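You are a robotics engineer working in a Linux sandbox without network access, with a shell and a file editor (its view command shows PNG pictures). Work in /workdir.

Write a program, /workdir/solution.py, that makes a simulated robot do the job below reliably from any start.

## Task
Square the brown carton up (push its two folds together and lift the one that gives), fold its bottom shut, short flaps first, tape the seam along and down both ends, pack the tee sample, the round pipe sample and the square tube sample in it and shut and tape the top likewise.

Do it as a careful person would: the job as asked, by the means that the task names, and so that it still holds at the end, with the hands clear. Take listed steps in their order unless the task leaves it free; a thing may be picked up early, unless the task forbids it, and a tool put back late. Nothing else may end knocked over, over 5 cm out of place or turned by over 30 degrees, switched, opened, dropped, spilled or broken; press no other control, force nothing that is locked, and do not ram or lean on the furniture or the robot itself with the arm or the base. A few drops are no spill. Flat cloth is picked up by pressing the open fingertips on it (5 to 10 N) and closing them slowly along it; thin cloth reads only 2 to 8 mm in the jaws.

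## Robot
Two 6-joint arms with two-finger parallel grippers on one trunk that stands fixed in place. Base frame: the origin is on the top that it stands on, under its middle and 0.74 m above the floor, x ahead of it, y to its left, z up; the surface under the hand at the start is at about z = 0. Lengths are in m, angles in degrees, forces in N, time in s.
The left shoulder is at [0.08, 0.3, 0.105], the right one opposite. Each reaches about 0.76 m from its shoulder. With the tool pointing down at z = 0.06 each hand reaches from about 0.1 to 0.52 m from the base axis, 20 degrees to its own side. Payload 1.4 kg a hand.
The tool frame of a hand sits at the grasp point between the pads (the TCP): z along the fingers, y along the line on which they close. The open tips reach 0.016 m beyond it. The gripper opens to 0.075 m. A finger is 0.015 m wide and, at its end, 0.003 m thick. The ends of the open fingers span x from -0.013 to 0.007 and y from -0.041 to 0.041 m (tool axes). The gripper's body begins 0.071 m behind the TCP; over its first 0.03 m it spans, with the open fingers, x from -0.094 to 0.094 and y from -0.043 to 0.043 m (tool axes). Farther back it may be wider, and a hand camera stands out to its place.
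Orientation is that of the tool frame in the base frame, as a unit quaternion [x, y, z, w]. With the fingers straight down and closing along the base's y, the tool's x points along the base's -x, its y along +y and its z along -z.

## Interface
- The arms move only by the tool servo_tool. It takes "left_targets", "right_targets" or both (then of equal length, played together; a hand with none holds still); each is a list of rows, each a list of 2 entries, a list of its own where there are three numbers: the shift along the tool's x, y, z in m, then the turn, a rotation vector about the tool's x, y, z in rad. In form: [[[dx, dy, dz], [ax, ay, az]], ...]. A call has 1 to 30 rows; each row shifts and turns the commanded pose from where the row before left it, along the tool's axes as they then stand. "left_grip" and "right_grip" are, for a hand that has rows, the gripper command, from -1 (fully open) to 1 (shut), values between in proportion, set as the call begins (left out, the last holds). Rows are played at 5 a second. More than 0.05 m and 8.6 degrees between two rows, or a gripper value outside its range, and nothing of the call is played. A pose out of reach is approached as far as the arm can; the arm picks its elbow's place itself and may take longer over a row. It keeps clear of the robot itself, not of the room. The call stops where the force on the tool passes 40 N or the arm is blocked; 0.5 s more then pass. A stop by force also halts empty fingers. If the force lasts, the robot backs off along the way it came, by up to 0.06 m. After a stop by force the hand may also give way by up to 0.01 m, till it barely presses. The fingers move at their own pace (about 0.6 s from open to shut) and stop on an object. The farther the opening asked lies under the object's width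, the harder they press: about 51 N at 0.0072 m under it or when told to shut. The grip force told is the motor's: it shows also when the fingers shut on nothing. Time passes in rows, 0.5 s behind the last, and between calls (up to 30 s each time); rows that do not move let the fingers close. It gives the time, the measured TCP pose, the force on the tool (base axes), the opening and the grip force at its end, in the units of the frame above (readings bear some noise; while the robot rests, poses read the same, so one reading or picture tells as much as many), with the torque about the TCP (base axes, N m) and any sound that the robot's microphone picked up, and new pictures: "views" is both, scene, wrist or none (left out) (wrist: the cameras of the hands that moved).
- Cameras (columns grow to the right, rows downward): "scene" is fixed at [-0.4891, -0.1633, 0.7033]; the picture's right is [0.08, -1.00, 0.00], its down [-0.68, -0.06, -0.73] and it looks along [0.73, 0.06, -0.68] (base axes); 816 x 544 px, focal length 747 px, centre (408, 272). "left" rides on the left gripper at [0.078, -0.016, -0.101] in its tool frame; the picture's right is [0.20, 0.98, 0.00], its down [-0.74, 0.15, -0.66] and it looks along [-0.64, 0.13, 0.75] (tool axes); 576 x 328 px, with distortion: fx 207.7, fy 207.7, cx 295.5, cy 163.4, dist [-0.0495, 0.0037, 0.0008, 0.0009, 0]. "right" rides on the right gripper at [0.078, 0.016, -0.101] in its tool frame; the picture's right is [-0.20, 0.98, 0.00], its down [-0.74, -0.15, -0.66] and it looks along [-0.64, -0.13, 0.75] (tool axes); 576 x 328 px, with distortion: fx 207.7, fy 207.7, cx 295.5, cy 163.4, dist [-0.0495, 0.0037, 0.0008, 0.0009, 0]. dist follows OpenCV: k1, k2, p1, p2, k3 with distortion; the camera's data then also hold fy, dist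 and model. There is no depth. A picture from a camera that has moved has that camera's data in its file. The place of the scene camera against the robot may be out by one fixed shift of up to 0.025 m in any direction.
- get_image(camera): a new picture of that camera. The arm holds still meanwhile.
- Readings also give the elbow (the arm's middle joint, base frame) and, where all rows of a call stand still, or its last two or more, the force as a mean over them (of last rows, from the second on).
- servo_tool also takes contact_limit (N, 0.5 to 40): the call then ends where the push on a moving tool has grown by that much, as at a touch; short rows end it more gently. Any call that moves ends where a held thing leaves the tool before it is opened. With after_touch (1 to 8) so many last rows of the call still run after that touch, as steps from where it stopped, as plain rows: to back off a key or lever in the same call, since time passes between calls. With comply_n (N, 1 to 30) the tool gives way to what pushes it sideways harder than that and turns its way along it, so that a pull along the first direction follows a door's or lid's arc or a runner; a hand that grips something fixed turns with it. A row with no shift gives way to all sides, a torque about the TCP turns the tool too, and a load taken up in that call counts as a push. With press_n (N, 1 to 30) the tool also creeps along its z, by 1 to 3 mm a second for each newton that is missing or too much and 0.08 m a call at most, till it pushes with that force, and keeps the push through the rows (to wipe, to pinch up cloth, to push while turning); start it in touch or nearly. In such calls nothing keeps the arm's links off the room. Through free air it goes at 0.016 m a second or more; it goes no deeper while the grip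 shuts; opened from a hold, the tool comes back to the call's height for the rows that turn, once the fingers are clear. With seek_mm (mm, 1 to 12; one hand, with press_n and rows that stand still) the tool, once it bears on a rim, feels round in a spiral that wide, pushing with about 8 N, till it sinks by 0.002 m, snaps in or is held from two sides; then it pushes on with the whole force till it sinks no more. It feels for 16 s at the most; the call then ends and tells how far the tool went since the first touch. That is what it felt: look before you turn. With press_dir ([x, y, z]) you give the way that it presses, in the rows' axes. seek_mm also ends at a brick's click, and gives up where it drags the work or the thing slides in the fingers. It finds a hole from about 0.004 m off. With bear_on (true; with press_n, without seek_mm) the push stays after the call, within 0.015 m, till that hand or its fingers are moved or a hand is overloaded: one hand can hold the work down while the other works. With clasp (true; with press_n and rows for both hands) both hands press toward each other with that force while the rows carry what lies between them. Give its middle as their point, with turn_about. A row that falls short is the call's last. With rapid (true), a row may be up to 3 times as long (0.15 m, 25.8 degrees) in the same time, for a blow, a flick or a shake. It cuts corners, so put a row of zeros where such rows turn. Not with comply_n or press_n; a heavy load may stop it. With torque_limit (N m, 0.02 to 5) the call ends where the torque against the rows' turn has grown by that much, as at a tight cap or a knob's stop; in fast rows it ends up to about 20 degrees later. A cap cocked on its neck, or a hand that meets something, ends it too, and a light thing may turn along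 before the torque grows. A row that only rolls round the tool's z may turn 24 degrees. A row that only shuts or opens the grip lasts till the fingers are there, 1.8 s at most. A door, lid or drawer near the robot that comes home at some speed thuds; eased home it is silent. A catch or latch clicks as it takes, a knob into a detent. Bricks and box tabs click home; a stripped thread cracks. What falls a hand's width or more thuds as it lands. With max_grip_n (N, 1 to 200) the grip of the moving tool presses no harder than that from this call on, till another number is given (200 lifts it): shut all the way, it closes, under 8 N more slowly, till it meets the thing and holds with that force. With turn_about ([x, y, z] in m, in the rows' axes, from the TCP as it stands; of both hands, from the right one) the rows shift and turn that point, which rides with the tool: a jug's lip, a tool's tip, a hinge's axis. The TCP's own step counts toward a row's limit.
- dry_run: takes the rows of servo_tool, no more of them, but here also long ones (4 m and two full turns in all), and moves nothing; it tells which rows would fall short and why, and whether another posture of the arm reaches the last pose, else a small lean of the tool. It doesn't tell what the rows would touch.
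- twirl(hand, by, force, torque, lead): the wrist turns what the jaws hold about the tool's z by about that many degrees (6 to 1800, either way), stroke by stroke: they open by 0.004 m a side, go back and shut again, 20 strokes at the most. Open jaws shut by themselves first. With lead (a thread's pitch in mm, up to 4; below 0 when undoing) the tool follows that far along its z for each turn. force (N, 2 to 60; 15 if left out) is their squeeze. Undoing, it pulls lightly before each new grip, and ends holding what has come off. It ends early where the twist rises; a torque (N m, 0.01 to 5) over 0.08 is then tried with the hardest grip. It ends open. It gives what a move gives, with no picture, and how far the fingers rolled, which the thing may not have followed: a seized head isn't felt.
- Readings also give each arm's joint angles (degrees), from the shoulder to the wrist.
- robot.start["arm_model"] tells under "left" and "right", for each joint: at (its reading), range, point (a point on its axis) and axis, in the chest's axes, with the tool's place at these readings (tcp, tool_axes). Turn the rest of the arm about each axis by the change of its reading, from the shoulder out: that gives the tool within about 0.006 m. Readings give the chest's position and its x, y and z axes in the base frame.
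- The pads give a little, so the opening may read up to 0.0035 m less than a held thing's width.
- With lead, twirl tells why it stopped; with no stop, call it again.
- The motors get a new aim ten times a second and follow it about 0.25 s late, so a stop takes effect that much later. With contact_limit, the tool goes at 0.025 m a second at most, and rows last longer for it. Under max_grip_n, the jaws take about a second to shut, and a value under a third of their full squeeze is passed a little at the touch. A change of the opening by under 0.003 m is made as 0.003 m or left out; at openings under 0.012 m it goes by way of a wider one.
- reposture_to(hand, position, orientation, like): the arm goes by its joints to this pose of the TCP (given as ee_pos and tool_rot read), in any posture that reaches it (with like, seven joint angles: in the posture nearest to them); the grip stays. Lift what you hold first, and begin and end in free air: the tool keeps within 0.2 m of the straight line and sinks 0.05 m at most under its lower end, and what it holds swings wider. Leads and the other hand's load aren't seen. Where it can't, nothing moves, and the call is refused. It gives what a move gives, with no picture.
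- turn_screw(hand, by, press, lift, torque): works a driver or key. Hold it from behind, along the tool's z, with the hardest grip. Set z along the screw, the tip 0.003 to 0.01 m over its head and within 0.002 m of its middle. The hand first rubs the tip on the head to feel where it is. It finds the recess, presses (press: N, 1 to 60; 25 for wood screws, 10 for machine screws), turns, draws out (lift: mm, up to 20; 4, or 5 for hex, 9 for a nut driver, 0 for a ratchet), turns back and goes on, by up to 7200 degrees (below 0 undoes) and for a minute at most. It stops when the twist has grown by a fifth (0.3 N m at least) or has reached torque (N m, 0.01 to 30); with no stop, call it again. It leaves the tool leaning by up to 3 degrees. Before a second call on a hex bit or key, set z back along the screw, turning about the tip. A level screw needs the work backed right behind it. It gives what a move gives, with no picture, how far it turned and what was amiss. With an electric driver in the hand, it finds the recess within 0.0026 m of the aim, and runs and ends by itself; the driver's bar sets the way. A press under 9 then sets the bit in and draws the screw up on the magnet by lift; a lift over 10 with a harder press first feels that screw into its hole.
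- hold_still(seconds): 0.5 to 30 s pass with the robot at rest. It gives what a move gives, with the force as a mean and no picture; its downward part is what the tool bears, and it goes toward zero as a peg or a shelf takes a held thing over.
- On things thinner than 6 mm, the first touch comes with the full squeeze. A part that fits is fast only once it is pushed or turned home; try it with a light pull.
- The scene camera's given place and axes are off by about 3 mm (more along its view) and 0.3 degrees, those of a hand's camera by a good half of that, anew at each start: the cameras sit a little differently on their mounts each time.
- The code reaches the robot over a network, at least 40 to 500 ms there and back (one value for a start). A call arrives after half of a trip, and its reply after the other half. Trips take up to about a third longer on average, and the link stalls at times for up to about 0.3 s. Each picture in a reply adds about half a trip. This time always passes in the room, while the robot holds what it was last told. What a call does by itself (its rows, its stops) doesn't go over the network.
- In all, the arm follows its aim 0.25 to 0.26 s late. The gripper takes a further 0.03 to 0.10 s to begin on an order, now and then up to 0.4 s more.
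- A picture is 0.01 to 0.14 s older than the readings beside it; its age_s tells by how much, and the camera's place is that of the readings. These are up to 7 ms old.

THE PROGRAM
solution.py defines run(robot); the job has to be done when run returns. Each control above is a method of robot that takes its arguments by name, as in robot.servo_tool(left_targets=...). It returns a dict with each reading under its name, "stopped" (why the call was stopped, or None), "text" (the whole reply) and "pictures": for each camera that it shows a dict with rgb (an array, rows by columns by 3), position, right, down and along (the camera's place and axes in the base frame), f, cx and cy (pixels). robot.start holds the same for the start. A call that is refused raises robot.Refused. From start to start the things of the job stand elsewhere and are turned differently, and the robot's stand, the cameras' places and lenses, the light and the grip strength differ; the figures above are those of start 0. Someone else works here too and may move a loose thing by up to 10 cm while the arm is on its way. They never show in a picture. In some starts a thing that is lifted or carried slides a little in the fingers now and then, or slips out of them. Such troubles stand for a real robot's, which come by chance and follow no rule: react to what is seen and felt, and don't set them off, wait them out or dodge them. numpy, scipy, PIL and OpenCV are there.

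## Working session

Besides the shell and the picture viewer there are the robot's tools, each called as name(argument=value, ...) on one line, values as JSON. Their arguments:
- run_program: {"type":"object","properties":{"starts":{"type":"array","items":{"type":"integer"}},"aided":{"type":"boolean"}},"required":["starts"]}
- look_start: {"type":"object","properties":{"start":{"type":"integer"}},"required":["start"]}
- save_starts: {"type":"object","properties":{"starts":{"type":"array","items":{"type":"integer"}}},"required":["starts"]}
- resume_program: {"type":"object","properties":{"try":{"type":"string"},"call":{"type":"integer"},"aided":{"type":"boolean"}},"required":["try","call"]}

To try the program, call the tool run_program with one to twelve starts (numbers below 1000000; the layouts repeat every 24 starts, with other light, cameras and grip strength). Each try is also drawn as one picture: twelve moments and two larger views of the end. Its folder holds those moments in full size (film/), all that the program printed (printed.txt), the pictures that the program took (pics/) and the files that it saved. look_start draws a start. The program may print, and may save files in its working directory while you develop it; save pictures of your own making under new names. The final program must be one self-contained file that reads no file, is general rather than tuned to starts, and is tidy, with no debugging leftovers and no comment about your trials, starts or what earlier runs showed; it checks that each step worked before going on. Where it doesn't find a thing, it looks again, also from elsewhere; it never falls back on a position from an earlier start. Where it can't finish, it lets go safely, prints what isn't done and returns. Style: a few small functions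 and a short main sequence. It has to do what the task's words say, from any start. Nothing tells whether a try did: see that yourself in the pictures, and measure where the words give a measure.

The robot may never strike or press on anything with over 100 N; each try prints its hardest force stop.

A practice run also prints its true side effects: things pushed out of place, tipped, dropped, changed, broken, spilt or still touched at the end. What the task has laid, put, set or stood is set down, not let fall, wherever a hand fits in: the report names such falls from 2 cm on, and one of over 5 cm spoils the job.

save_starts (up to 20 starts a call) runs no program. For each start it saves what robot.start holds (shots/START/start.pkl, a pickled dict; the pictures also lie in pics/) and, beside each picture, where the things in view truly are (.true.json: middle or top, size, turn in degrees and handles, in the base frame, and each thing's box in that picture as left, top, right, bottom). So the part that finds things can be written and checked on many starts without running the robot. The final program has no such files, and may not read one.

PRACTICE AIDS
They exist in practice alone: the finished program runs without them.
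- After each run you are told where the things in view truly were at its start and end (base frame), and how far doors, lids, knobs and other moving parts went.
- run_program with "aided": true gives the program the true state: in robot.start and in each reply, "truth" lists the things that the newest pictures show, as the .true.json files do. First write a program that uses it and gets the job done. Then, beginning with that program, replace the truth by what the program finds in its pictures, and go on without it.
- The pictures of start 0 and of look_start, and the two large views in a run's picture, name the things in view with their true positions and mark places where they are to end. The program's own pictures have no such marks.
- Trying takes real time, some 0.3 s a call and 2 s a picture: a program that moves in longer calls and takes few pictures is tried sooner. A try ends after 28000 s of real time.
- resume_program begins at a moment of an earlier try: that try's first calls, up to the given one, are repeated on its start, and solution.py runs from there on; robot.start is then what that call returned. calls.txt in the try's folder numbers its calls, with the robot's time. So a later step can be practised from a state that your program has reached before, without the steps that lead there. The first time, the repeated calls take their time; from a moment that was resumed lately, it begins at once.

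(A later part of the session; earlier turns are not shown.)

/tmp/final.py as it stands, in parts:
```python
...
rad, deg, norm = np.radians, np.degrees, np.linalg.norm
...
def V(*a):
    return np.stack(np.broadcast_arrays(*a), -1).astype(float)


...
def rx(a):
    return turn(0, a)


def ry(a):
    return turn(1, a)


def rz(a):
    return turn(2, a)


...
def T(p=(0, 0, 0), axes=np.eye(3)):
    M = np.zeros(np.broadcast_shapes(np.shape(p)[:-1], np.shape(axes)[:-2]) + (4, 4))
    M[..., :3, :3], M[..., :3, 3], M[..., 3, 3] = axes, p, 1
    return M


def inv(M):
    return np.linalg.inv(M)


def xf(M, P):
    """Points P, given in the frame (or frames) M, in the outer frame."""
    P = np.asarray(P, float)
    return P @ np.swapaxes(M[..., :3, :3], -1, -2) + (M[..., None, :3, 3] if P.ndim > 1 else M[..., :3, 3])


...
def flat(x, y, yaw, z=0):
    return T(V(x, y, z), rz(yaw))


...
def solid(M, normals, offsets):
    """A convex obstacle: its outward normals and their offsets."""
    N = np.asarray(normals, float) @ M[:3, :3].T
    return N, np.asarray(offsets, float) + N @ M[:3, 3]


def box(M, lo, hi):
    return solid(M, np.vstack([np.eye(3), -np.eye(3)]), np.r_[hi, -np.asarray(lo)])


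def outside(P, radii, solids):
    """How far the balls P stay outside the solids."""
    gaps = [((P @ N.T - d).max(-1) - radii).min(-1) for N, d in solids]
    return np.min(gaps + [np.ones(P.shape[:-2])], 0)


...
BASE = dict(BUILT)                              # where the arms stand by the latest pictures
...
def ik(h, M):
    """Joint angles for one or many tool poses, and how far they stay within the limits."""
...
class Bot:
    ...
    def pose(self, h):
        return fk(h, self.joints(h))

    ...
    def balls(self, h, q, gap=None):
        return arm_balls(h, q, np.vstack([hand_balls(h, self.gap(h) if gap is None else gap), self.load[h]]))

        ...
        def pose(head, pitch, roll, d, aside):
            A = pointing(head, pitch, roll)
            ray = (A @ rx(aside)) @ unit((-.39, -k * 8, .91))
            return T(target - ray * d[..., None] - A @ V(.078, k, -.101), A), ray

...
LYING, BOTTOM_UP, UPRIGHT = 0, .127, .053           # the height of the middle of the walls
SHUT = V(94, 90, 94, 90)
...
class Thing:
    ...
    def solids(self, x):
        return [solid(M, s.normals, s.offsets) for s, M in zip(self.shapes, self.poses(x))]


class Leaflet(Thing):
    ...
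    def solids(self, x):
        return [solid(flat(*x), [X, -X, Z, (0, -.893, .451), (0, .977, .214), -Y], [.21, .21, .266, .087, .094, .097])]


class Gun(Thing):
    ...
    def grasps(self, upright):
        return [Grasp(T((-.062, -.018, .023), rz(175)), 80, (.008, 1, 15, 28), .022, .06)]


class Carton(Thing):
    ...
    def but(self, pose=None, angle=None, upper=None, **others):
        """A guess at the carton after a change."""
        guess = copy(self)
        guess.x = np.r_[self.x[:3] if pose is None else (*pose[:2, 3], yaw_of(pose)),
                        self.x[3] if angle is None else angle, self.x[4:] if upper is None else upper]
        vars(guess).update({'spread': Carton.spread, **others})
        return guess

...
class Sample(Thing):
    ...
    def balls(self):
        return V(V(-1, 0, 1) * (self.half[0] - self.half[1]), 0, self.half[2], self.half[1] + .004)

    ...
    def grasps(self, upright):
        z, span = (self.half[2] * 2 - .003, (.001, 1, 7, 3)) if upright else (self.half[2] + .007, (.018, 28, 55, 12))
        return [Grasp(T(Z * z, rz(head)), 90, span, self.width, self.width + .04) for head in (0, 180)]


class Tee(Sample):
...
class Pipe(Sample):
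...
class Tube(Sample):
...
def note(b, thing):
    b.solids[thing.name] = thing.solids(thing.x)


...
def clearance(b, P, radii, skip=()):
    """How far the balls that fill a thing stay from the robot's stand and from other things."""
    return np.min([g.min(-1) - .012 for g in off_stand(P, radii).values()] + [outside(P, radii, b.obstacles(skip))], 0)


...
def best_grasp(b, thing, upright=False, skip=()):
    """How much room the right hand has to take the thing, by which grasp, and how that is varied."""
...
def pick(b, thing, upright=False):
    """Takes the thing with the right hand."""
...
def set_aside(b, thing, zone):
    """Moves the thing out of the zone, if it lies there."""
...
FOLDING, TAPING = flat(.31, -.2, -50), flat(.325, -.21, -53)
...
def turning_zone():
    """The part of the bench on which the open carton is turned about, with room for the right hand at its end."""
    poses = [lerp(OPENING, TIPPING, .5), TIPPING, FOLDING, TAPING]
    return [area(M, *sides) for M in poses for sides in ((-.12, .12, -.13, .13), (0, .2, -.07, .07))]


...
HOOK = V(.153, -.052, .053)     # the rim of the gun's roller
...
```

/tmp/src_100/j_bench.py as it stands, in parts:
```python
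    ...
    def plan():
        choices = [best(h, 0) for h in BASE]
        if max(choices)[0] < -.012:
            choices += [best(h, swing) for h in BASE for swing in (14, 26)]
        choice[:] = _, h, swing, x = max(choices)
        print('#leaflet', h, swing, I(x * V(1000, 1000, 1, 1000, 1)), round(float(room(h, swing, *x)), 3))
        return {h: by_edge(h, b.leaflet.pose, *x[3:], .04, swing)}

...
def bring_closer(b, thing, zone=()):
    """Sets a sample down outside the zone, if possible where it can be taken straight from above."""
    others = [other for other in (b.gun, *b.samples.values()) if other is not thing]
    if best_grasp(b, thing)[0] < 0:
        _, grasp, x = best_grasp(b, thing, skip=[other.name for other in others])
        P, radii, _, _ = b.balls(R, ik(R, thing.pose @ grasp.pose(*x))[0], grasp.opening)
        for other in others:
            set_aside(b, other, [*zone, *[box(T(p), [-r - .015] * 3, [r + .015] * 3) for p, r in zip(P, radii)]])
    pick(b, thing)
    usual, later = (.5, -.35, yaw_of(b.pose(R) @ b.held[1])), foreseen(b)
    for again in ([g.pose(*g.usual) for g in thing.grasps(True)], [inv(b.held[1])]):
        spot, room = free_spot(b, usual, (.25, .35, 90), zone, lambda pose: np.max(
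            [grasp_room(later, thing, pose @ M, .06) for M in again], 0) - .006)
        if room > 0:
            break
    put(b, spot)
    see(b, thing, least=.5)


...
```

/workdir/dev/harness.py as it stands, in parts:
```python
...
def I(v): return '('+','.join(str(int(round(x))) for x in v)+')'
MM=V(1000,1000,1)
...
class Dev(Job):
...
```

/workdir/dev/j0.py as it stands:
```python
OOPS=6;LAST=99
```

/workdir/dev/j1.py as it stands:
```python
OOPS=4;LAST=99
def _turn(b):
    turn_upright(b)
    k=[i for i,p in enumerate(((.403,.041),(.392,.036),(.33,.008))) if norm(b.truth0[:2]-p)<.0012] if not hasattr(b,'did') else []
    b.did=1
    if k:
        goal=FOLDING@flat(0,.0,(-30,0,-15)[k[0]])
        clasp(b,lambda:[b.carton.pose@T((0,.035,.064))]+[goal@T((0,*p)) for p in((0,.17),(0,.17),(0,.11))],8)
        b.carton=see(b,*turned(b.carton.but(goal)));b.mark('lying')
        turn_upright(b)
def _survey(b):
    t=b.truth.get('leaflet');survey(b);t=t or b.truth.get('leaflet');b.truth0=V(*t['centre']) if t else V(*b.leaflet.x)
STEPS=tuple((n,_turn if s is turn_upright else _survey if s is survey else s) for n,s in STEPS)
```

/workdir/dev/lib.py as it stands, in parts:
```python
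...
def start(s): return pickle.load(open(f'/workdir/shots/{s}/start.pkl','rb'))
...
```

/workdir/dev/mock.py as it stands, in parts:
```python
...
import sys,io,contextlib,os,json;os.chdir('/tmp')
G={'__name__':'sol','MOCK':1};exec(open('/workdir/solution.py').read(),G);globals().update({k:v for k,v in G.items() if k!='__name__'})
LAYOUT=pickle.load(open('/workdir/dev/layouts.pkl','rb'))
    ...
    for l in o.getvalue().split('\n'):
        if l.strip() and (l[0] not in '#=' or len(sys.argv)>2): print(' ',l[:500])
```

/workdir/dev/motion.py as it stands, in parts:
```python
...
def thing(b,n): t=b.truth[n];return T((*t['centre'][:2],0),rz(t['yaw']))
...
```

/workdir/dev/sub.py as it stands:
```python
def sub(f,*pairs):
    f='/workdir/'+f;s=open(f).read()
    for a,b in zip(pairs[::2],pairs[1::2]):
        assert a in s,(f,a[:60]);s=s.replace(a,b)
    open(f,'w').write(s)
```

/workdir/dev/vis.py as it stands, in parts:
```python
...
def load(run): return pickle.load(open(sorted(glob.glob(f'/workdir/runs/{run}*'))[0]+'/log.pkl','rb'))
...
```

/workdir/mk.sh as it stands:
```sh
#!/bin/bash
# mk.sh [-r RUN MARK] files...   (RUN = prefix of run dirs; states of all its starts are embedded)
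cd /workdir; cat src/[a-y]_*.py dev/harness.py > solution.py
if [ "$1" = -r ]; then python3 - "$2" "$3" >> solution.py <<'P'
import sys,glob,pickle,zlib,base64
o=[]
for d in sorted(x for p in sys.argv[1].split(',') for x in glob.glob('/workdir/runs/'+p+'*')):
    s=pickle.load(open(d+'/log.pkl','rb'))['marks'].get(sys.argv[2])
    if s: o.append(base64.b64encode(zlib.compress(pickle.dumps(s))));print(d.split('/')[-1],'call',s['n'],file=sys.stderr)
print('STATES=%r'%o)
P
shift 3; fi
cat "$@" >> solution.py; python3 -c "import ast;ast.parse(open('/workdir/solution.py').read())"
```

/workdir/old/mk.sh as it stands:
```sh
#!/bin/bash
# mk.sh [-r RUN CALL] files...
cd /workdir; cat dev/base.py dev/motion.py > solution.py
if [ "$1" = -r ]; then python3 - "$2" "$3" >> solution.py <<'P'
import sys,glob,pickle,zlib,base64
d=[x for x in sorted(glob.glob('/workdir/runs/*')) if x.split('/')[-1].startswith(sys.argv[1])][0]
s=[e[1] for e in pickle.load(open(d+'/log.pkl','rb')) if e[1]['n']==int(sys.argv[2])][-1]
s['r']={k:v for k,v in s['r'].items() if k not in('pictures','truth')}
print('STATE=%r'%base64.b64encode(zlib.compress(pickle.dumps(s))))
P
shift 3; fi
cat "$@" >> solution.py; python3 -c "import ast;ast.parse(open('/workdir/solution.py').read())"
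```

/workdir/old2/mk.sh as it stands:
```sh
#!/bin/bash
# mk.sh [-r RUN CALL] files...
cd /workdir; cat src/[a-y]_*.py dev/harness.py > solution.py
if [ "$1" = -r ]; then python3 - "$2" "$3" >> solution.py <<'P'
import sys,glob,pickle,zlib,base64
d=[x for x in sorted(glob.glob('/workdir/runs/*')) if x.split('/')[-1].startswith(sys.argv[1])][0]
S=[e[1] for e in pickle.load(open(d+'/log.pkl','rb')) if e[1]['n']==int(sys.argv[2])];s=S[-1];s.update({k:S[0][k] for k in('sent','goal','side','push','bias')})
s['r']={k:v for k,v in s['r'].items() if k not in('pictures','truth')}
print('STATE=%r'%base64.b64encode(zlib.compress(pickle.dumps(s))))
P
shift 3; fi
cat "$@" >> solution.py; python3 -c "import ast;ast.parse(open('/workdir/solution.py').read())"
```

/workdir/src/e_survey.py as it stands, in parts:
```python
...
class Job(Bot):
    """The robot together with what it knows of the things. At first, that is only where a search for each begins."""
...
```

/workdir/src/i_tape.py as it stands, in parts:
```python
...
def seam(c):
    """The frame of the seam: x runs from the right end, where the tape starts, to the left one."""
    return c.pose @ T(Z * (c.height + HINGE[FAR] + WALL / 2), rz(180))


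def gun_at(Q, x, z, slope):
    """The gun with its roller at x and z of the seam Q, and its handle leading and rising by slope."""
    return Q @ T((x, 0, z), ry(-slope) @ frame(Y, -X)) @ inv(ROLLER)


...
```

```bash
cd /workdir; cp /tmp/mock_more_bak.py dev/mock_more.py; python3 - <<'E'
exec(open('dev/sub.py').read())
sub('src/j_bench.py','''    if best_grasp(b, thing)[0] < 0:
        _, grasp, x = best_grasp(b, thing, skip=[other.name for other in others])
        P, radii, _, _ = b.balls(R, ik(R, thing.pose @ grasp.pose(*x))[0], grasp.opening)
        for other in others:
            set_aside(b, other, [*zone, *[box(T(p), [-r - .015] * 3, [r + .015] * 3) for p, r in zip(P, radii)]])
''','''    for least, margin in ((0, .015), (-.004, .035), (-.006, .055)):      # first those that are in the arm's way
        if best_grasp(b, thing)[0] >= least:
            break
        _, grasp, x = best_grasp(b, thing, skip=[other.name for other in others])
        P, radii, _, _ = b.balls(R, ik(R, thing.pose @ grasp.pose(*x))[0], grasp.opening)
        for other in others:
            set_aside(b, other, [*zone, *[box(T(p), [-r] * 3, [r] * 3) for p, r in zip(P, radii + margin)]])
''')
E
cat >> dev/mock_more.py <<'E'
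if os.environ.get('FUZZ'):
    RNG=[None];ST={}
    def fake(height,pose,upper,lower):
        def f(b):
            for h in BASE: G['withdraw'](b,h)
            b.carton=b.carton.but(pose,88,upper,lower=lower,height=height);G['note'](b,b.carton)
        return f
    def start_(b):
        RNG[0]=np.random.default_rng(K);ST.update(n=RNG[0].integers(0,7),moved=0);G['survey'](b)
    def tape_(b):
        pick(b,b.gun);rest=b.gun.home if b.carton.height==UPRIGHT else b.gun.x
        G['approach'](b,b.carton,lambda:{R:gun_at(seam(b.carton),-.16,-.06,93)@inv(b.held[1])})
        G['put'](b,G['free_spot'](b,rest,(.02,.02,12))[0])
    def ok(b,t,x):
        P=xf(flat(*x),t.balls[:,:3])
        return clearance(b,P,t.balls[:,3],[t.name,'wall'])>0 and (b.bench[1]-P@b.bench[0].T).min()>.03
    _rake=G['rake']
    def rake(b,t):
        x0=t.x.copy();r=_rake(b,t)
        if r:
            step=(t.x-x0)/.6
            for i in range(50):
                x=x0+step*RNG[0].uniform(.7,1.1)+RNG[0].normal(size=3)*(.012,.012,30)
                if ok(b,t,x): t.x=x;break
        return r
    G['rake']=rake
    _app=G['approach']
    def app(b,t,plan,gaps=()):
        if isinstance(t,(Sample,Gun)):
            ST['n']-=1
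            if ST['n']==-1:
                G['bring'](b,plan(),gaps)
                for i in range(50):
                    x=t.x+np.r_[rz(RNG[0].uniform(0,360))[:2,0]*RNG[0].uniform(.04,.1),RNG[0].uniform(-20,20)]
                    if ok(b,t,x): print('MOVED',t.name,I(t.x*MM),I(x*MM));t.x=x;G['note'](b,t);break
        return _app(b,t,plan,gaps)
    G['approach']=app
    S=G['STEPS']
    G['STEPS']=(('survey',start_),S[1],('f',fake(BOTTOM_UP,TAPING,SHUT,0*SHUT)),('tape1',tape_),('aside',lambda b:G['set_aside'](b,b.gun,turning_zone())),('f',fake(UPRIGHT,TAPING,0*SHUT,SHUT)),*S[7:10],('f',fake(UPRIGHT,TAPING,SHUT,SHUT)),('tape2',tape_),S[12])
    _oops=Dev.oops
    def oops(s,e):
        print('STATE',{t.name[:6]:I(t.x[:3]*MM) for t in (s.gun,s.leaflet,s.carton,*s.samples.values())});_oops(s,e)
    Dev.oops=oops
E
sed -i "s/    for l in o.getvalue().split('\\\\n'):/    sys.stdout.flush()\n    for l in o.getvalue().split('\\\\n'):/; s/print(' ',l\[:500\])/print(' ',l[:500],flush=True)/" dev/mock.py; tail -8 dev/mock.py; ./mk.sh dev/j0.py; (FUZZ=1 OMP_NUM_THREADS=1 python3 dev/mock.py 21,45 > /tmp/m1.txt 2>&1 & FUZZ=1 OMP_NUM_THREADS=1 python3 dev/mock.py 69,93 > /tmp/m2.txt 2>&1; wait); cat /tmp/m1.txt /tmp/m2.txt | grep -v "! guard\|! room\|! reach" | cut -c1-260
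```

```text
if os.path.exists('/workdir/dev/mock_more.py'): exec(open('/workdir/dev/mock_more.py').read())
for K in eval(sys.argv[1]+','):
    o=io.StringIO();t0=time.time()
    with contextlib.redirect_stdout(o): G['run'](Mock(K))
    print('START',K,f'{time.time()-t0:.0f}s')
    sys.stdout.flush()
    for l in o.getvalue().split('\n'):
        if l.strip() and (l[0] not in '#=' or len(sys.argv)>2): print(' ',l[:500],flush=True)
START 21 177s
     dry 
  MOVED tape gun (468,-528,45) (491,-439,53)
  STATE {'tape g': '(476,-522,44)', 'leafle': '(407,91,-30)', 'carton': '(155,-102,-67)', 'tee sa': '(630,-352,-160)', 'round ': '(573,-44,-162)', 'square': '(516,-301,116)'}
  TROUBLE #200 no room to take the round pipe sample ['make_room:2372', 'bring_closer:2316']
  STATE {'tape g': '(476,-522,44)', 'leafle': '(371,63,-22)', 'carton': '(155,-102,-67)', 'tee sa': '(630,-352,-160)', 'round ': '(573,-44,-162)', 'square': '(516,-301,116)'}
  TROUBLE #335 no room to take the round pipe sample ['make_room:2372', 'bring_closer:2316']
  STATE {'tape g': '(476,-522,44)', 'leafle': '(371,63,-22)', 'carton': '(155,-102,-67)', 'tee sa': '(630,-352,-160)', 'round ': '(573,-44,-162)', 'square': '(516,-301,116)'}
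  TROUBLE #463 no room to take the round pipe sample ['make_room:2372', 'bring_closer:2316']
  STATE {'tape g': '(476,-522,44)', 'leafle': '(371,63,-22)', 'carton': '(155,-102,-67)', 'tee sa': '(630,-352,-160)', 'round ': '(573,-44,-162)', 'square': '(516,-301,116)'}
  TROUBLE #591 no room to take the round pipe sample ['make_room:2372', 'bring_closer:2316']
  Not done: making room, f, tape1, aside, f, packing the tee, packing the pipe, packing the tube, f, tape2, putting things back (no room to take the round pipe sample).
START 45 125s
     dry 
  MOVED tape gun (468,-528,45) (563,-536,63)
  STATE {'tape g': '(563,-536,63)', 'leafle': '(407,91,-30)', 'carton': '(155,-102,-67)', 'tee sa': '(611,-358,-123)', 'round ': '(576,-43,-115)', 'square': '(531,-217,123)'}
  TROUBLE #131 the right hand cannot reach there ['make_room:2368', 'draw_near:2290', 'pick:1392', 'app:59', 'approach:1289', 'bring:1257', 'travel:803']
  STATE {'tape g': '(445,-537,57)', 'leafle': '(375,68,-19)', 'carton': '(155,-102,-67)', 'tee sa': '(611,-358,-123)', 'round ': '(576,-43,-115)', 'square': '(531,-217,123)'}
  TROUBLE #172 the right hand cannot reach there ['make_room:2368', 'draw_near:2292', '<genexpr>:2292', 'rake:42', 'rake:2260', 'move:649', 'play:2581', 'play:624', 'aims:613', 'leads:23']
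  The carton is packed and taped.
START 69 63s
     dry 
  MOVED square tube sample (631,-187,136) (540,-202,145)
  The carton is packed and taped.
START 93 58s
     dry 
  MOVED tee sample (588,-335,-192) (634,-277,-187)
  The carton is packed and taped.
```

```bash
cd /workdir; grep -h "#rake\|#leaflet\|#spot\|#grasp\|find round\|find leaflet" runs/099_start57/printed.txt | head -24 | cut -c1-110; cat > /tmp/st.py <<'E'
exec(open('/workdir/dev/lib.py').read())
class Rob:
    Refused=KeyError
    def __init__(s,st): s.start=st
MM=V(1000,1000,1)
b=Job(Rob(start(45)));b.leaflet.x=V(.407,.091,-30);b.carton.x[:3]=.155,-.102,-67
for t in (Tee(.753,-.357,-126),Pipe(.724,-.096,-69),Tube(.531,-.217,123)): b.samples[t.name]=t
for t in (b.leaflet,b.carton,*b.samples.values()): note(b,t)
n=V(.707,.707,0);v0=n[:2]@(.401,-.41)+.535;b.solids['wall']=[solid(T(),[-n],[-(v0-.025)])]
g=b.gun;b.held=g,inv(g.grasps(0)[0].pose(0,0,80,0));b.load[R]=np.c_[xf(b.held[1],g.balls[:,:3]),g.balls[:,3]]
thing=b.samples[Pipe.name];p=thing.pose[:3,3]
def hook(turn, lean, drawn, z):
    head = deg(np.arctan2(*(p - BASE[R])[1::-1]))
    u = rz(head + turn)[..., 0]
    behind = abs(u @ thing.pose[:3, :3]) @ thing.half + .022 - drawn
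    axes = rz(head) @ ry(90 - lean) @ rx(180) @ rz(9)
    return T(p + u * behind[..., None] + Z * z, axes) @ T(-HOOK) @ inv(b.held[1])
for x in [(0,18,10,.16),(0,18,10,.12),(-15,18,10,.16),(-35,27,8,.158),(15,18,10,.16),(30,18,10,.16),(0,30,10,.16)]:
    turn,first,last,drawn=V(*x)
    poses = [hook(turn, *at, z) for at in ((first, 0), (last, drawn)) for z in (.005, .07)]
    lane_ = p + Z * .01 + V(1, .7, .4)[:, None] * (poses[2] - poses[0])[..., None, :3, 3]
    o=[]
    for M in poses:
        q,m=ik(R,M);P,r,_,_=b.balls(R,q)
        o.append(f'm{m:.0f} '+' '.join(f'{k[:2]}{outside(P,r,v)*1000:.0f}' for k,v in b.solids.items() if k!=thing.name and outside(P,r,v)<.03)+f' z{(P[:,2]-r).min()*1000:.0f}')
    print(x,o,'lane',{k[:2]:int(outside(lane_,.02,v)*1000) for k,v in b.solids.items() if k!=thing.name and outside(lane_,.02,v)<.03},I(lane_[0]*1000))
E
python3 /tmp/st.py
```

```text
#3 find leaflet 3v 0.49 (431,26,-35)  err (9,-8)(0)
#12 find leaflet 6v 0.52 (422,32,-34)  err (0,-2)(1)
#22 find leaflet 8v 0.66 (421,30,-35)  err (-1,-4)(0)
#leaflet left 0 (411,54,-39,230,14) -0.021
#39 find leaflet 3v 0.42 (423,32,-34)  err (1,-2)(1)
#54 find leaflet 3v 0.44 (411,53,-37)  err (1,-2)(0)
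#leaflet left 0 (418,67,-42,211,20) -0.016
#61 find leaflet 3v 0.43 (409,52,-37)  err (-1,-3)(0)
#83 find leaflet 3v 0.41 (413,60,-41)  err (-1,-3)(0)
#leaflet left 0 (415,77,-43,186,26) -0.016
#90 find leaflet 3v 0.41 (413,60,-41)  err (-1,-3)(0)
#117 find leaflet 3v 0.42 (411,74,-42)  err (0,-2)(0)
#grasp tape gun (0,0,80,0) 0.012
#spot tape gun (438,-549,45) 0.013
#153 find round pipe sample 5v 0.63 (686,-100,99)  err (1,-1)(51)
#grasp round pipe sample (0,26,39,2) 0.008
#spot round pipe sample (321,-502,129) 0.012
#183 find round pipe sample 3v 0.74 (321,-502,123)  err (0,-1)(70)
#grasp tape gun (0,0,80,0) 0.012
#spot tape gun (439,-554,41) 0.015
#grasp tee sample (-3,21,55,-1) 0.011
#spot tee sample (486,-332,40) 0.014
#grasp tee sample (0,0,90,0) 0.012
#948 find round pipe sample 3v 0.78 (323,-500,125)  err (2,1)(72)Traceback (most recent call last):
  File "/tmp/st.py", line 20, in <module>
    poses = [hook(turn, *at, z) for at in ((first, 0), (last, drawn)) for z in (.005, .07)]
             ~~~~^^^^^^^^^^^^^^
  File "/tmp/st.py", line 14, in hook
    u = rz(head + turn)[..., 0]
        ~~^^^^^^^^^^^^^
  File "<string>", line 60, in rz
TypeError: 'numpy.float64' object is not callable
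```

```bash
cd /workdir; sed -i 's/^    turn,first,last,drawn=V(\*x)/    tn,first,last,drawn=V(*x)/; s/poses = \[hook(turn, /poses = [hook(tn, /' /tmp/st.py; python3 /tmp/st.py; echo 'OOPS=3;LAST=1' > dev/j1.py; ./mk.sh dev/j1.py
```

```text
(0, 18, 10, 0.16) ['m22 wa-27 z-4', 'm33 wa-27 z61', 'm15  z-7', 'm29  z58'] lane {} (600,-134,13)
(0, 18, 10, 0.12) ['m22 wa-27 z-4', 'm33 wa-27 z61', 'm20  z-7', 'm33  z58'] lane {} (638,-122,13)
(-15, 18, 10, 0.16) ['m23 wa-24 z-4', 'm34 wa-24 z61', 'm16  z-7', 'm30  z58'] lane {'le': 23} (593,-93,13)
(-35, 27, 8, 0.158) ['m3 wa-8 z-1', 'm12 wa-8 z64', 'm23 le9 z-8', 'm36 le29 z57'] lane {} (642,-26,22)
(15, 18, 10, 0.16) ['m22 wa-34 z-4', 'm33 wa-34 z61', 'm16  z-7', 'm30  z58'] lane {} (618,-172,13)
(30, 18, 10, 0.16) ['m22 le25 wa-39 z-4', 'm33 wa-39 z61', 'm18  z-7', 'm31  z58'] lane {} (644,-204,13)
(0, 30, 10, 0.16) ['m-3 sq16 wa-23 z-0', 'm6 wa-23 z65', 'm15  z-7', 'm29  z58'] lane {} (642,-121,26)
```

run_program(starts=[45,261,117,141,165], aided=true)

```text
start 45: the program ran to its end; ended at 415 s after 233 calls; force stops 0; side effects: none; picture: runs/102_start45/film.png
truly, at the start (base frame, m): tee sample middle [0.753, -0.357, 0.018], turned -126.0 degrees; brown carton inside top [0.114, -0.119, 0.079], turned -67.0 degrees; round pipe sample middle [0.724, -0.096, 0.019], turned -111.0 degrees; square tube sample middle [0.631, -0.187, 0.015], turned 136.0 degrees; red tape gun middle [0.401, -0.41, 0.029], turned 50.0 degrees; brown carton back top flap middle [0.296, -0.204, 0.011], turned to 0.0 degrees (shut 90.0, open 0.0); brown carton back wall middle [0.214, -0.239, 0.011], turned to 178.0 degrees (shut 90.0, open 0.0); brown carton back bottom flap middle [0.133, -0.274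, 0.011], turned to 0.0 degrees (shut 90.0, open 0.0); brown carton front top flap middle [0.236, -0.066, 0.002], turned to 0.0 degrees (shut 90.0, open 0.0); leaflet middle [0.425, 0.033, 0.133], turned -50.0 degrees; brown carton left top flap middle [0.219, -0.035, 0.008], turned to 0.0 degrees (shut 90.0, open 0.0); brown carton left wall middle [0.141, -0.069, 0.008], turned to 2.0 degrees (shut 90.0, open 0.0); insulating tape middle [0.697, -0.477, 0.01], turned -51.0 degrees; brown carton front bottom flap middle [0.073, -0.137, 0.002], turned to 0.0 degrees (shut 90.0, open 0.0); brown carton left bottom flap middle [0.063, -0.103, 0.008], turned to 0.0 degrees (shut 90.0, open 0.0)
truly, at the end (base frame, m): tee sample middle [0.698, -0.322, 0.018], turned -155.0 degrees; brown carton inside top [0.102, -0.151, 0.079], turned -60.0 degrees; round pipe sample middle [0.45, -0.479, 0.019], turned -108.0 degrees; square tube sample middle [0.41, -0.568, 0.015], turned -176.0 degrees; brown carton left top flap middle [0.196, -0.056, 0.008], turned to 0.0 degrees (shut 90.0, open 0.0); leaflet middle [0.381, 0.064, 0.133], turned -25.0 degrees; brown carton left wall middle [0.123, -0.098, 0.008], turned to 2.0 degrees (shut 90.0, open 0.0); brown carton front top flap middle [0.217, -0.084, 0.002], turned to -0.0 degrees (shut 90.0, open 0.0); red tape gun middle [0.549, -0.303, 0.029], turned 65.0 degrees; insulating tape middle [0.697, -0.477, 0.01], turned -51.0 degrees; brown carton left bottom flap middle [0.049, -0.141, 0.008], turned to 0.0 degrees (shut 90.0, open 0.0); brown carton back top flap middle [0.293, -0.214, 0.011], turned to 0.0 degrees (shut 90.0, open 0.0); brown carton back wall middle [0.216, -0.258, 0.011], turned to 178.0 degrees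 (shut 90.0, open 0.0); brown carton front bottom flap middle [0.064, -0.173, 0.002], turned to 0.0 degrees (shut 90.0, open 0.0); brown carton back bottom flap middle [0.139, -0.303, 0.011], turned to 0.0 degrees (shut 90.0, open 0.0)
truly, parts that move: brown carton back top flap turns from 90 (shut) to 0 (open) degrees: 0 at the start, 0 to 0 on the way, 0 at the end; brown carton back wall turns from 90 (shut) to 0 (open) degrees: 178 at the start, 178 to 178 on the way, 178 at the end; brown carton back bottom flap turns from 90 (shut) to 0 (open) degrees: 0 at the start, 0 to 0 on the way, 0 at the end; brown carton front top flap turns from 90 (shut) to 0 (open) degrees: 0 at the start, 0 to 0 on the way, -0 at the end; brown carton left top flap turns from 90 (shut) to 0 (open) degrees: 0 at the start, 0 to 0 on the way, 0 at the end; brown carton left wall turns from 90 (shut) to 0 (open) degrees: 2 at the start, 2 to 2 on the way, 2 at the end; brown carton front bottom flap turns from 90 (shut) to 0 (open) degrees: 0 at the start, 0 to 0 on the way, 0 at the end; brown carton left bottom flap turns from 90 (shut) to 0 (open) degrees: 0 at the start, 0 to 0 on the way, 0 at the end

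start 261: the program ran to its end; ended at 629 s after 419 calls; force stops 0; side effects: none; picture: runs/102_start261/film.png
truly, at the start (base frame, m): tee sample middle [0.753, -0.357, 0.018], turned -126.0 degrees; brown carton inside top [0.114, -0.119, 0.079], turned -67.0 degrees; round pipe sample middle [0.724, -0.096, 0.019], turned -111.0 degrees; square tube sample middle [0.631, -0.187, 0.015], turned 136.0 degrees; red tape gun middle [0.401, -0.41, 0.029], turned 50.0 degrees; brown carton back top flap middle [0.296, -0.204, 0.011], turned to 0.0 degrees (shut 90.0, open 0.0); brown carton back wall middle [0.214, -0.239, 0.011], turned to 178.0 degrees (shut 90.0, open 0.0); brown carton back bottom flap middle [0.133, -0.274, 0.011], turned to 0.0 degrees (shut 90.0, open 0.0); brown carton front top flap middle [0.236, -0.066, 0.002], turned to 0.0 degrees (shut 90.0, open 0.0); leaflet middle [0.418, 0.035, 0.133], turned -49.0 degrees; brown carton left top flap middle [0.219, -0.035, 0.008], turned to 0.0 degrees (shut 90.0, open 0.0); brown carton left wall middle [0.141, -0.069, 0.008], turned to 2.0 degrees (shut 90.0, open 0.0); insulating tape middle [0.697, -0.477, 0.01], turned -51.0 degrees; brown carton front bottom flap middle [0.073, -0.137, 0.002], turned to 0.0 degrees (shut 90.0, open 0.0); brown carton left bottom flap middle [0.063, -0.103, 0.008], turned to 0.0 degrees (shut 90.0, open 0.0)
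truly, at the end (base frame, m): tee sample middle [0.653, -0.343, 0.018], turned -109.0 degrees; brown carton inside top [0.1, -0.155, 0.079], turned -57.0 degrees; round pipe sample middle [0.33, -0.499, 0.019], turned -112.0 degrees; square tube sample middle [0.42, -0.554, 0.015], turned -169.0 degrees; brown carton left top flap middle [0.189, -0.055, 0.008], turned to 0.0 degrees (shut 90.0, open 0.0); brown carton front top flap middle [0.212, -0.082, 0.002], turned to 0.0 degrees (shut 90.0, open 0.0); brown carton left wall middle [0.118, -0.101, 0.008], turned to 2.0 degrees (shut 90.0, open 0.0); brown carton right wall middle [0.238, -0.286, 0.004], turned to 2.0 degrees (shut 90.0, open 0.0); leaflet middle [0.398, 0.042, 0.133], turned -24.0 degrees; brown carton back bottom flap middle [0.145, -0.305, 0.011], turned to 0.0 degrees (shut 90.0, open 0.0); brown carton back wall middle [0.219, -0.256, 0.011], turned to 178.0 degrees (shut 90.0, open 0.0); brown carton right top flap middle [0.309, -0.239, 0.004], turned to -0.0 degrees (shut 90.0, open 0.0); brown carton left bottom flap middle [0.047, -0.148, 0.008], turned to 0.0 degrees (shut 90.0, open 0.0); brown carton back top flap middle [0.294, -0.208, 0.011], turned to 0.0 degrees (shut 90.0, open 0.0); brown carton front bottom flap middle [0.063, -0.179, 0.002], turned to 0.0 degrees (shut 90.0, open 0.0); red tape gun middle [0.544, -0.323, 0.029], turned 65.0 degrees
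truly, parts that move: brown carton back top flap turns from 90 (shut) to 0 (open) degrees: 0 at the start, 0 to 0 on the way, 0 at the end; brown carton back wall turns from 90 (shut) to 0 (open) degrees: 178 at the start, 178 to 178 on the way, 178 at the end; brown carton back bottom flap turns from 90 (shut) to 0 (open) degrees: 0 at the start, 0 to 0 on the way, 0 at the end; brown carton front top flap turns from 90 (shut) to 0 (open) degrees: 0 at the start, 0 to 0 on the way, 0 at the end; brown carton left top flap turns from 90 (shut) to 0 (open) degrees: 0 at the start, 0 to 0 on the way, 0 at the end; brown carton left wall turns from 90 (shut) to 0 (open) degrees: 2 at the start, 2 to 2 on the way, 2 at the end; brown carton front bottom flap turns from 90 (shut) to 0 (open) degrees: 0 at the start, 0 to 0 on the way, 0 at the end; brown carton left bottom flap turns from 90 (shut) to 0 (open) degrees: 0 at the start, 0 to 0 on the way, 0 at the end

start 117: the program ran to its end; ended at 468 s after 199 calls; force stops 0; side effects: none; picture: runs/102_start117/film.png
truly, at the start (base frame, m): tee sample middle [0.753, -0.357, 0.018], turned -126.0 degrees; brown carton inside top [0.114, -0.119, 0.079], turned -67.0 degrees; round pipe sample middle [0.724, -0.096, 0.019], turned -111.0 degrees; square tube sample middle [0.631, -0.187, 0.015], turned 136.0 degrees; red tape gun middle [0.401, -0.41, 0.029], turned 50.0 degrees; brown carton back top flap middle [0.296, -0.204, 0.011], turned to 0.0 degrees (shut 90.0, open 0.0); brown carton back wall middle [0.214, -0.239, 0.011], turned to 178.0 degrees (shut 90.0, open 0.0); brown carton back bottom flap middle [0.133, -0.274, 0.011], turned to 0.0 degrees (shut 90.0, open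 0.0); leaflet middle [0.418, 0.035, 0.133], turned -49.0 degrees; brown carton front top flap middle [0.236, -0.066, 0.002], turned to 0.0 degrees (shut 90.0, open 0.0); brown carton left top flap middle [0.219, -0.035, 0.008], turned to 0.0 degrees (shut 90.0, open 0.0); brown carton left wall middle [0.141, -0.069, 0.008], turned to 2.0 degrees (shut 90.0, open 0.0); insulating tape middle [0.697, -0.477, 0.01], turned -51.0 degrees; brown carton front bottom flap middle [0.073, -0.137, 0.002], turned to 0.0 degrees (shut 90.0, open 0.0); brown carton left bottom flap middle [0.063, -0.103, 0.008], turned to 0.0 degrees (shut 90.0, open 0.0)
truly, at the end (base frame, m): tee sample middle [0.712, -0.327, 0.018], turned -154.0 degrees; brown carton inside top [0.114, -0.119, 0.079], turned -67.0 degrees; round pipe sample middle [0.58, -0.136, 0.019], turned -110.0 degrees; square tube sample middle [0.524, -0.216, 0.015], turned 119.0 degrees; leaflet middle [0.472, 0.134, 0.133], turned -38.0 degrees; brown carton back top flap middle [0.296, -0.204, 0.011], turned to 0.0 degrees (shut 90.0, open 0.0); brown carton left top flap middle [0.219, -0.035, 0.008], turned to 0.0 degrees (shut 90.0, open 0.0); insulating tape middle [0.697, -0.477, 0.01], turned -51.0 degrees; brown carton front top flap middle [0.236, -0.066, 0.002], turned to 0.0 degrees (shut 90.0, open 0.0); brown carton left wall middle [0.141, -0.069, 0.008], turned to 2.0 degrees (shut 90.0, open 0.0); brown carton back wall middle [0.214, -0.239, 0.011], turned to 178.0 degrees (shut 90.0, open 0.0); red tape gun middle [0.441, -0.571, 0.029], turned 66.0 degrees
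truly, parts that move: brown carton back top flap turns from 90 (shut) to 0 (open) degrees: 0 at the start, 0 to 0 on the way, 0 at the end; brown carton back wall turns from 90 (shut) to 0 (open) degrees: 178 at the start, 178 to 178 on the way, 178 at the end; brown carton back bottom flap turns from 90 (shut) to 0 (open) degrees: 0 at the start, 0 to 0 on the way, 0 at the end; brown carton front top flap turns from 90 (shut) to 0 (open) degrees: 0 at the start, 0 to 0 on the way, 0 at the end; brown carton left top flap turns from 90 (shut) to 0 (open) degrees: 0 at the start, 0 to 0 on the way, 0 at the end; brown carton left wall turns from 90 (shut) to 0 (open) degrees: 2 at the start, 2 to 2 on the way, 2 at the end; brown carton front bottom flap turns from 90 (shut) to 0 (open) degrees: 0 at the start, 0 to 0 on the way, 0 at the end; brown carton left bottom flap turns from 90 (shut) to 0 (open) degrees: 0 at the start, 0 to 0 on the way, 0 at the end

start 141: the simulator could not run this start; take another

start 165: the simulator could not run this start; take another
```

```bash
cd /workdir; for s in 45 261 117; do echo "=== $s"; grep -h "#rake\|#leaflet\|#spot\|#grasp\|#haul\|TROUBLE\|Not done\|ENOUGH\|>>\|raked\|hook\|! r\|NOT F" runs/102_start$s/printed.txt | sed 's/ W2.0.*//; s/sample//' | cut -c1-190; done
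```

```text
=== 45
#leaflet left 0 (384,63,-24,131,21) -0.009
! room #46 left -0.005
! room #48 left -0.005
! room #49 left -0.005
! room #53 left -0.005
#leaflet left 0 (377,63,-25,112,13) -0.013
! room #64 left -0.009
! room #66 left -0.009
! room #67 left -0.009
! room #68 left -0.009
! room #69 left -0.012
! room #78 left -0.014
#grasp square tube  (1,19,54,-3) 0.011
#spot square tube  (414,-569,5) 0.012
#grasp tape gun (0,0,80,0) 0.012
#rake tee  (0,18,10,160) 0.039
#135 hook 0.002 |r p(780,-358,216) e(-2,2,16) a(0,-2,0) F(0,-1,0) g22
#136 raked |r p(655,-348,222) e(2,1,1) a(-1,-1,0) F(10,-1,-7) g22
#spot tape gun (538,-312,61) 0.004
#155 NOT FOUND tee  3v
#grasp tape gun (0,0,80,-2) 0.006
#rake round pipe  (-35,35,9,159) -0.038
#spot tape gun (540,-307,66) 0.011
#197 NOT FOUND round pipe  3v
#200 NOT FOUND round pipe  3v
#grasp round pipe  (0,14,35,5) 0.005
#spot round pipe  (447,-481,-37) 0.008
=== 261
#leaflet left 14 (396,84,-30,218,28) -0.006
! room #50 left -0.009
#leaflet left 0 (403,49,-24,221,26) -0.015
! room #71 left -0.008
! room #72 left -0.008
! room #73 left -0.008
! room #74 left -0.008
! room #75 left -0.008
! room #76 left -0.025
! room #77 left -0.025
! room #78 left -0.025
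! room #79 left -0.008
#leaflet left 0 (396,47,-23,111,15) -0.012
#grasp square tube  (1,22,55,-3) 0.011
#spot square tube  (422,-559,11) 0.012
#grasp tape gun (0,0,80,0) 0.012
#rake tee  (9,18,11,160) 0.015
#157 hook 0.002 |r p(782,-344,215) e(-2,4,16) a(0,-2,0) F(1,0,1) g22
#158 raked |r p(654,-362,225) e(2,0,3) a(0,-2,0) F(11,0,-7) g22
#spot tape gun (536,-323,67) 0.006
#grasp tape gun (0,0,80,0) 0.012
#rake round pipe  (-35,34,10,161) -0.025
#spot tape gun (545,-317,67) 0.014
#grasp tape gun (0,0,80,0) 0.012
#rake round pipe  (-35,31,10,159) -0.021
#spot tape gun (545,-323,67) 0.012
#grasp tape gun (0,0,80,0) 0.011
#rake round pipe  (-35,31,9,162) -0.018
#spot tape gun (546,-324,65) 0.012
#grasp tape gun (0,0,80,0) 0.012
#rake round pipe  (-35,33,10,157) -0.014
#spot tape gun (548,-318,65) 0.013
#grasp tape gun (0,0,80,0) 0.011
#rake round pipe  (-35,31,12,159) -0.019
#spot tape gun (546,-325,66) 0.013
#grasp tape gun (0,0,80,0) 0.012
#rake round pipe  (-35,31,11,161) -0.02
#spot tape gun (544,-325,66) 0.012
#380 NOT FOUND round pipe  3v
#383 NOT FOUND round pipe  3v
#grasp round pipe  (0,21,35,1) 0.004
#spot round pipe  (327,-505,44) 0.008
! room #412 right -0.008
! room #413 right -0.006
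! room #414 right -0.006
=== 117
#22 NOT FOUND carton 3v
#leaflet left 0 (489,163,-31,174,15) 0.024
#81 NOT FOUND leaflet 3v
#grasp square tube  (7,-1,116,6) 0.011
#spot square tube  (528,-216,-60) 0.012
#grasp tape gun (0,0,80,0) 0.012
#rake tee  (0,18,10,160) 0.031
#137 hook 0.001 |r p(782,-355,216) e(0,2,15) a(0,-2,0) F(0,-1,0) g22
#138 raked |r p(656,-348,224) e(3,-1,1) a(-1,-2,0) F(11,-1,-7) g22
#spot tape gun (435,-567,69) 0.011
#grasp tape gun (0,0,80,0) 0.011
#rake round pipe  (0,18,10,160) 0.038
#178 hook 0.006 |r p(737,-83,224) e(-2,3,20) a(1,-3,0) F(-2,-1,0) g22
#179 raked |r p(618,-121,229) e(3,4,-1) a(0,-1,0) F(10,3,-8) g22
#spot tape gun (435,-574,67) 0.012
```

View /workdir/runs/102_start261/film.png

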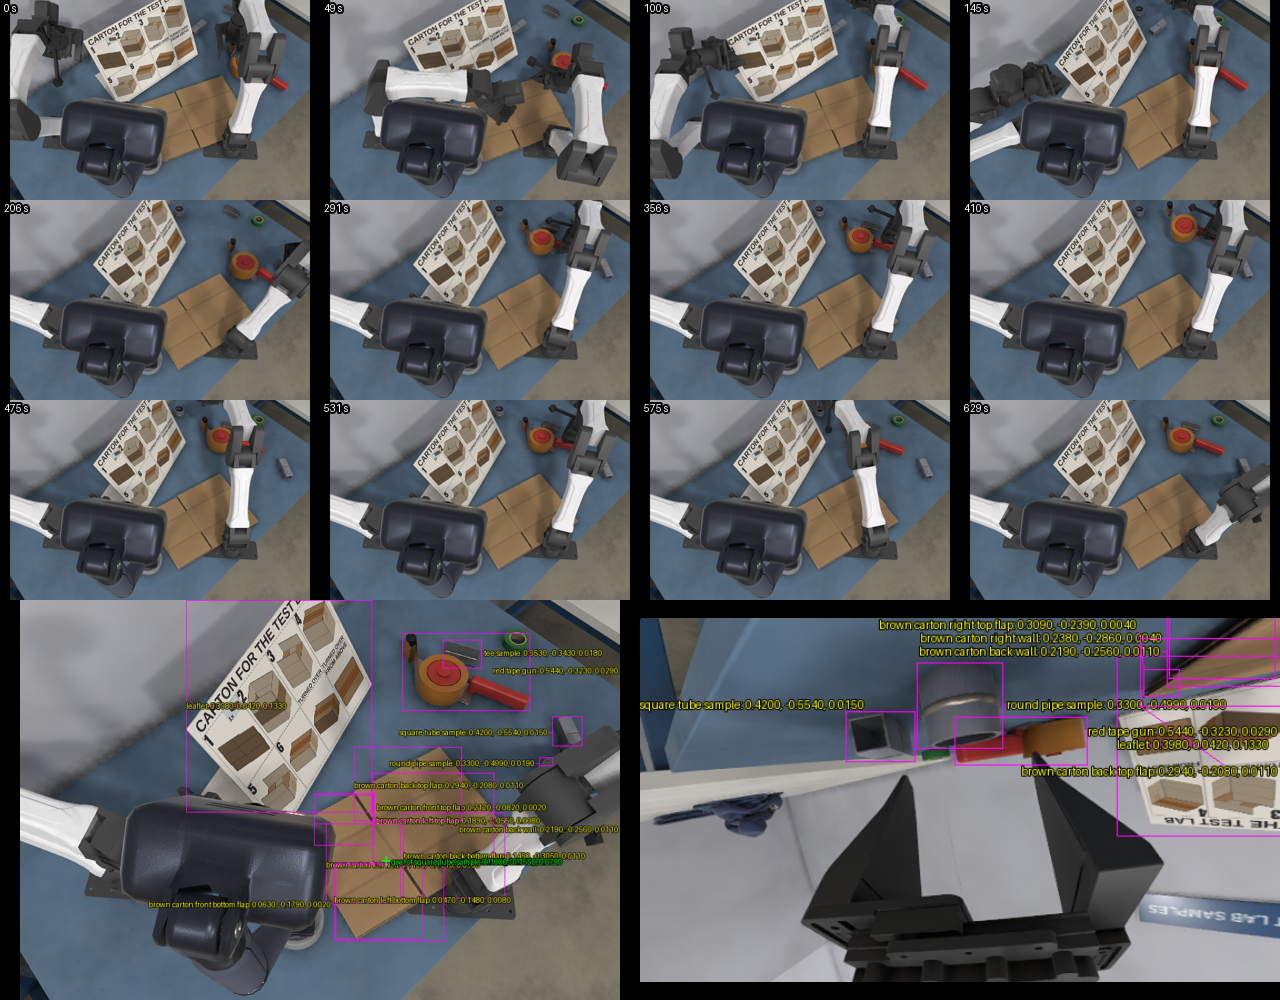

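```bash
cd /workdir; sed -i 's/    RNG=\[None\];ST={}/    RNG=[np.random.default_rng(0)];ST={"n":-5}/' dev/mock_more.py; for s in 45 261 117; do ./mk.sh -r 102_start$s s1 dev/j0.py; cp solution.py /tmp/sol_$s.py; done; sed -i "s#exec(open('/workdir/solution.py').read(),G)#exec(open(os.environ.get('SOL','/workdir/solution.py')).read(),G)#" dev/mock.py
(for s in 45 261 117; do SOL=/tmp/sol_$s.py FUZZ=1 OMP_NUM_THREADS=1 python3 dev/mock.py $s v > /tmp/m_$s.txt 2>&1 & done; wait); for s in 45 261 117; do grep -v "! guard\|! room\|! reach\|^  #[0-9]\|#pins\|dry" /tmp/m_$s.txt | sed 's/ sample//'| cut -c1-200; done; python3 - <<'E'
exec(open('/workdir/dev/vis.py').read())
for r in sorted(glob.glob('/workdir/runs/102_*')+glob.glob('/workdir/runs/09[89]_*')):
    if not os.path.exists(r+'/log.pkl'): continue
    lg=pickle.load(open(r+'/log.pkl','rb'));s=lg['marks']['s0'];N,d=s['solids']['wall'][0];g=s['gun'][2]['x'];n=-N[0];l=s['leaflet'][2]['x']
    sq=abs(g[2]-5)<10;nt=V(1,0,0) if sq else V(.707,.707,0);v0=.68 if sq else nt[:2]@g[:2]+.535
    p=V(*l[:2],0);t=(-d[0]-n@p)/(n@nt)
    print(r[14:],f'{(nt@p+t-v0)*1000:.0f}/{deg(np.arctan2(n[1],n[0])-np.arctan2(nt[1],nt[0])):.0f}',end='; ')
E
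```

```text
START 45 40s
  == s2 @237 t421 
  #grasp tape gun (0,0,81,3) 0.006
  #spot tape gun (542,-308,63) 0.006
  == s3 @253 t461 
  == s4 @253 t461 
  == s5 @255 t466 
  #grasp tee (-11,3,36,-8) 0.002
  #spot tee (365,-423,44) 0.009
  #grasp tee (0,0,90,0) 0.012
  == s6 @289 t519 
  #grasp round pipe (0,38,90,0) 0.011
  == s7 @310 t550 
  #grasp square tube (0,0,90,0) 0.012
  == s8 @331 t580 
  == s9 @333 t585 
  #grasp tape gun (0,0,80,0) 0.006
  #spot tape gun (407,-417,48) 0.012
  == s10 @350 t627 
  #leaflet left 0 (423,33,-52,126,25) 0.022
  == s11 @364 t651 
  The carton is packed and taped.
  == end @364 t651 
START 261 50s
  == s2 @421 t635 
  #grasp tape gun (0,0,80,0) 0.007
  #spot tape gun (531,-327,63) 0.012
  == s3 @438 t678 
  == s4 @438 t678 
  == s5 @440 t682 
  #grasp tape gun (0,0,80,0) 0.012
  #spot tape gun (486,-360,62) 0.011
  #grasp tee (1,-28,36,-10) 0.006
  #spot tee (271,-421,33) 0.009
  #grasp tee (0,0,90,0) 0.012
  == s6 @488 t759 
  #grasp round pipe (0,0,90,0) 0.012
  == s7 @509 t789 
  #grasp square tube (1,11,104,-2) 0.012
  #spot square tube (370,-418,47) 0.012
  #grasp square tube (0,0,90,0) 0.012
  == s8 @543 t836 
  == s9 @545 t840 
  #grasp tape gun (0,0,80,0) 0.012
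  #spot tape gun (407,-418,48) 0.012
  == s10 @562 t882 
  #leaflet left 0 (420,38,-51,156,17) 0.023
  == s11 @575 t906 
  The carton is packed and taped.
  == end @575 t906 
START 117 49s
  == s2 @202 t476 
  #grasp tape gun (0,0,80,0) 0.007
  #spot tape gun (431,-573,68) 0.012
  == s3 @218 t513 
  == s4 @218 t513 
  == s5 @220 t517 
  #grasp tee (-18,-19,36,2) 0.008
  #spot tee (346,-419,6) 0.008
  #grasp tee (0,0,90,0) 0.012
  == s6 @254 t569 
  #grasp round pipe (0,9,61,0) 0.011
  #spot round pipe (341,-452,-8) 0.011
  #grasp round pipe (0,0,90,0) 0.012
  == s7 @289 t622 
  #grasp square tube (0,0,90,0) 0.011
  == s8 @312 t659 
  == s9 @314 t664 
  #grasp tape gun (0,0,80,0) 0.012
  #spot tape gun (406,-418,47) 0.012
  == s10 @331 t704 
  #leaflet left 0 (417,35,-52,157,16) 0.023
  == s11 @347 t728 
  The carton is packed and taped.
  == end @347 t728 
098_start26 -26/0; 098_start27 -35/-0; 098_start29 -40/1; 098_start31 -39/0; 098_start32 -37/1; 098_start36 -26/0; 098_start40 -43/1; 098_start41 -41/1; 098_start43 -14/1; 098_start44 -36/1; 098_start47 -31/1; 098_start70 -42/1; 099_start30 -43/5; 099_start39 -33/-0; 099_start42 -39/0; 099_start48 -38/1; 099_start49 -39/-1; 099_start57 -28/0; 099_start58 -46/-1; 099_start59 -42/-1; 099_start61 -39/1; 099_start62 -26/0; 099_start67 -16/0; 099_start71 -34/1; 102_start117 463/21; 102_start261 -42/-1; 102_start45 -43/-1; 102_start45 call 233
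102_start261 call 419
102_start117 call 199
```

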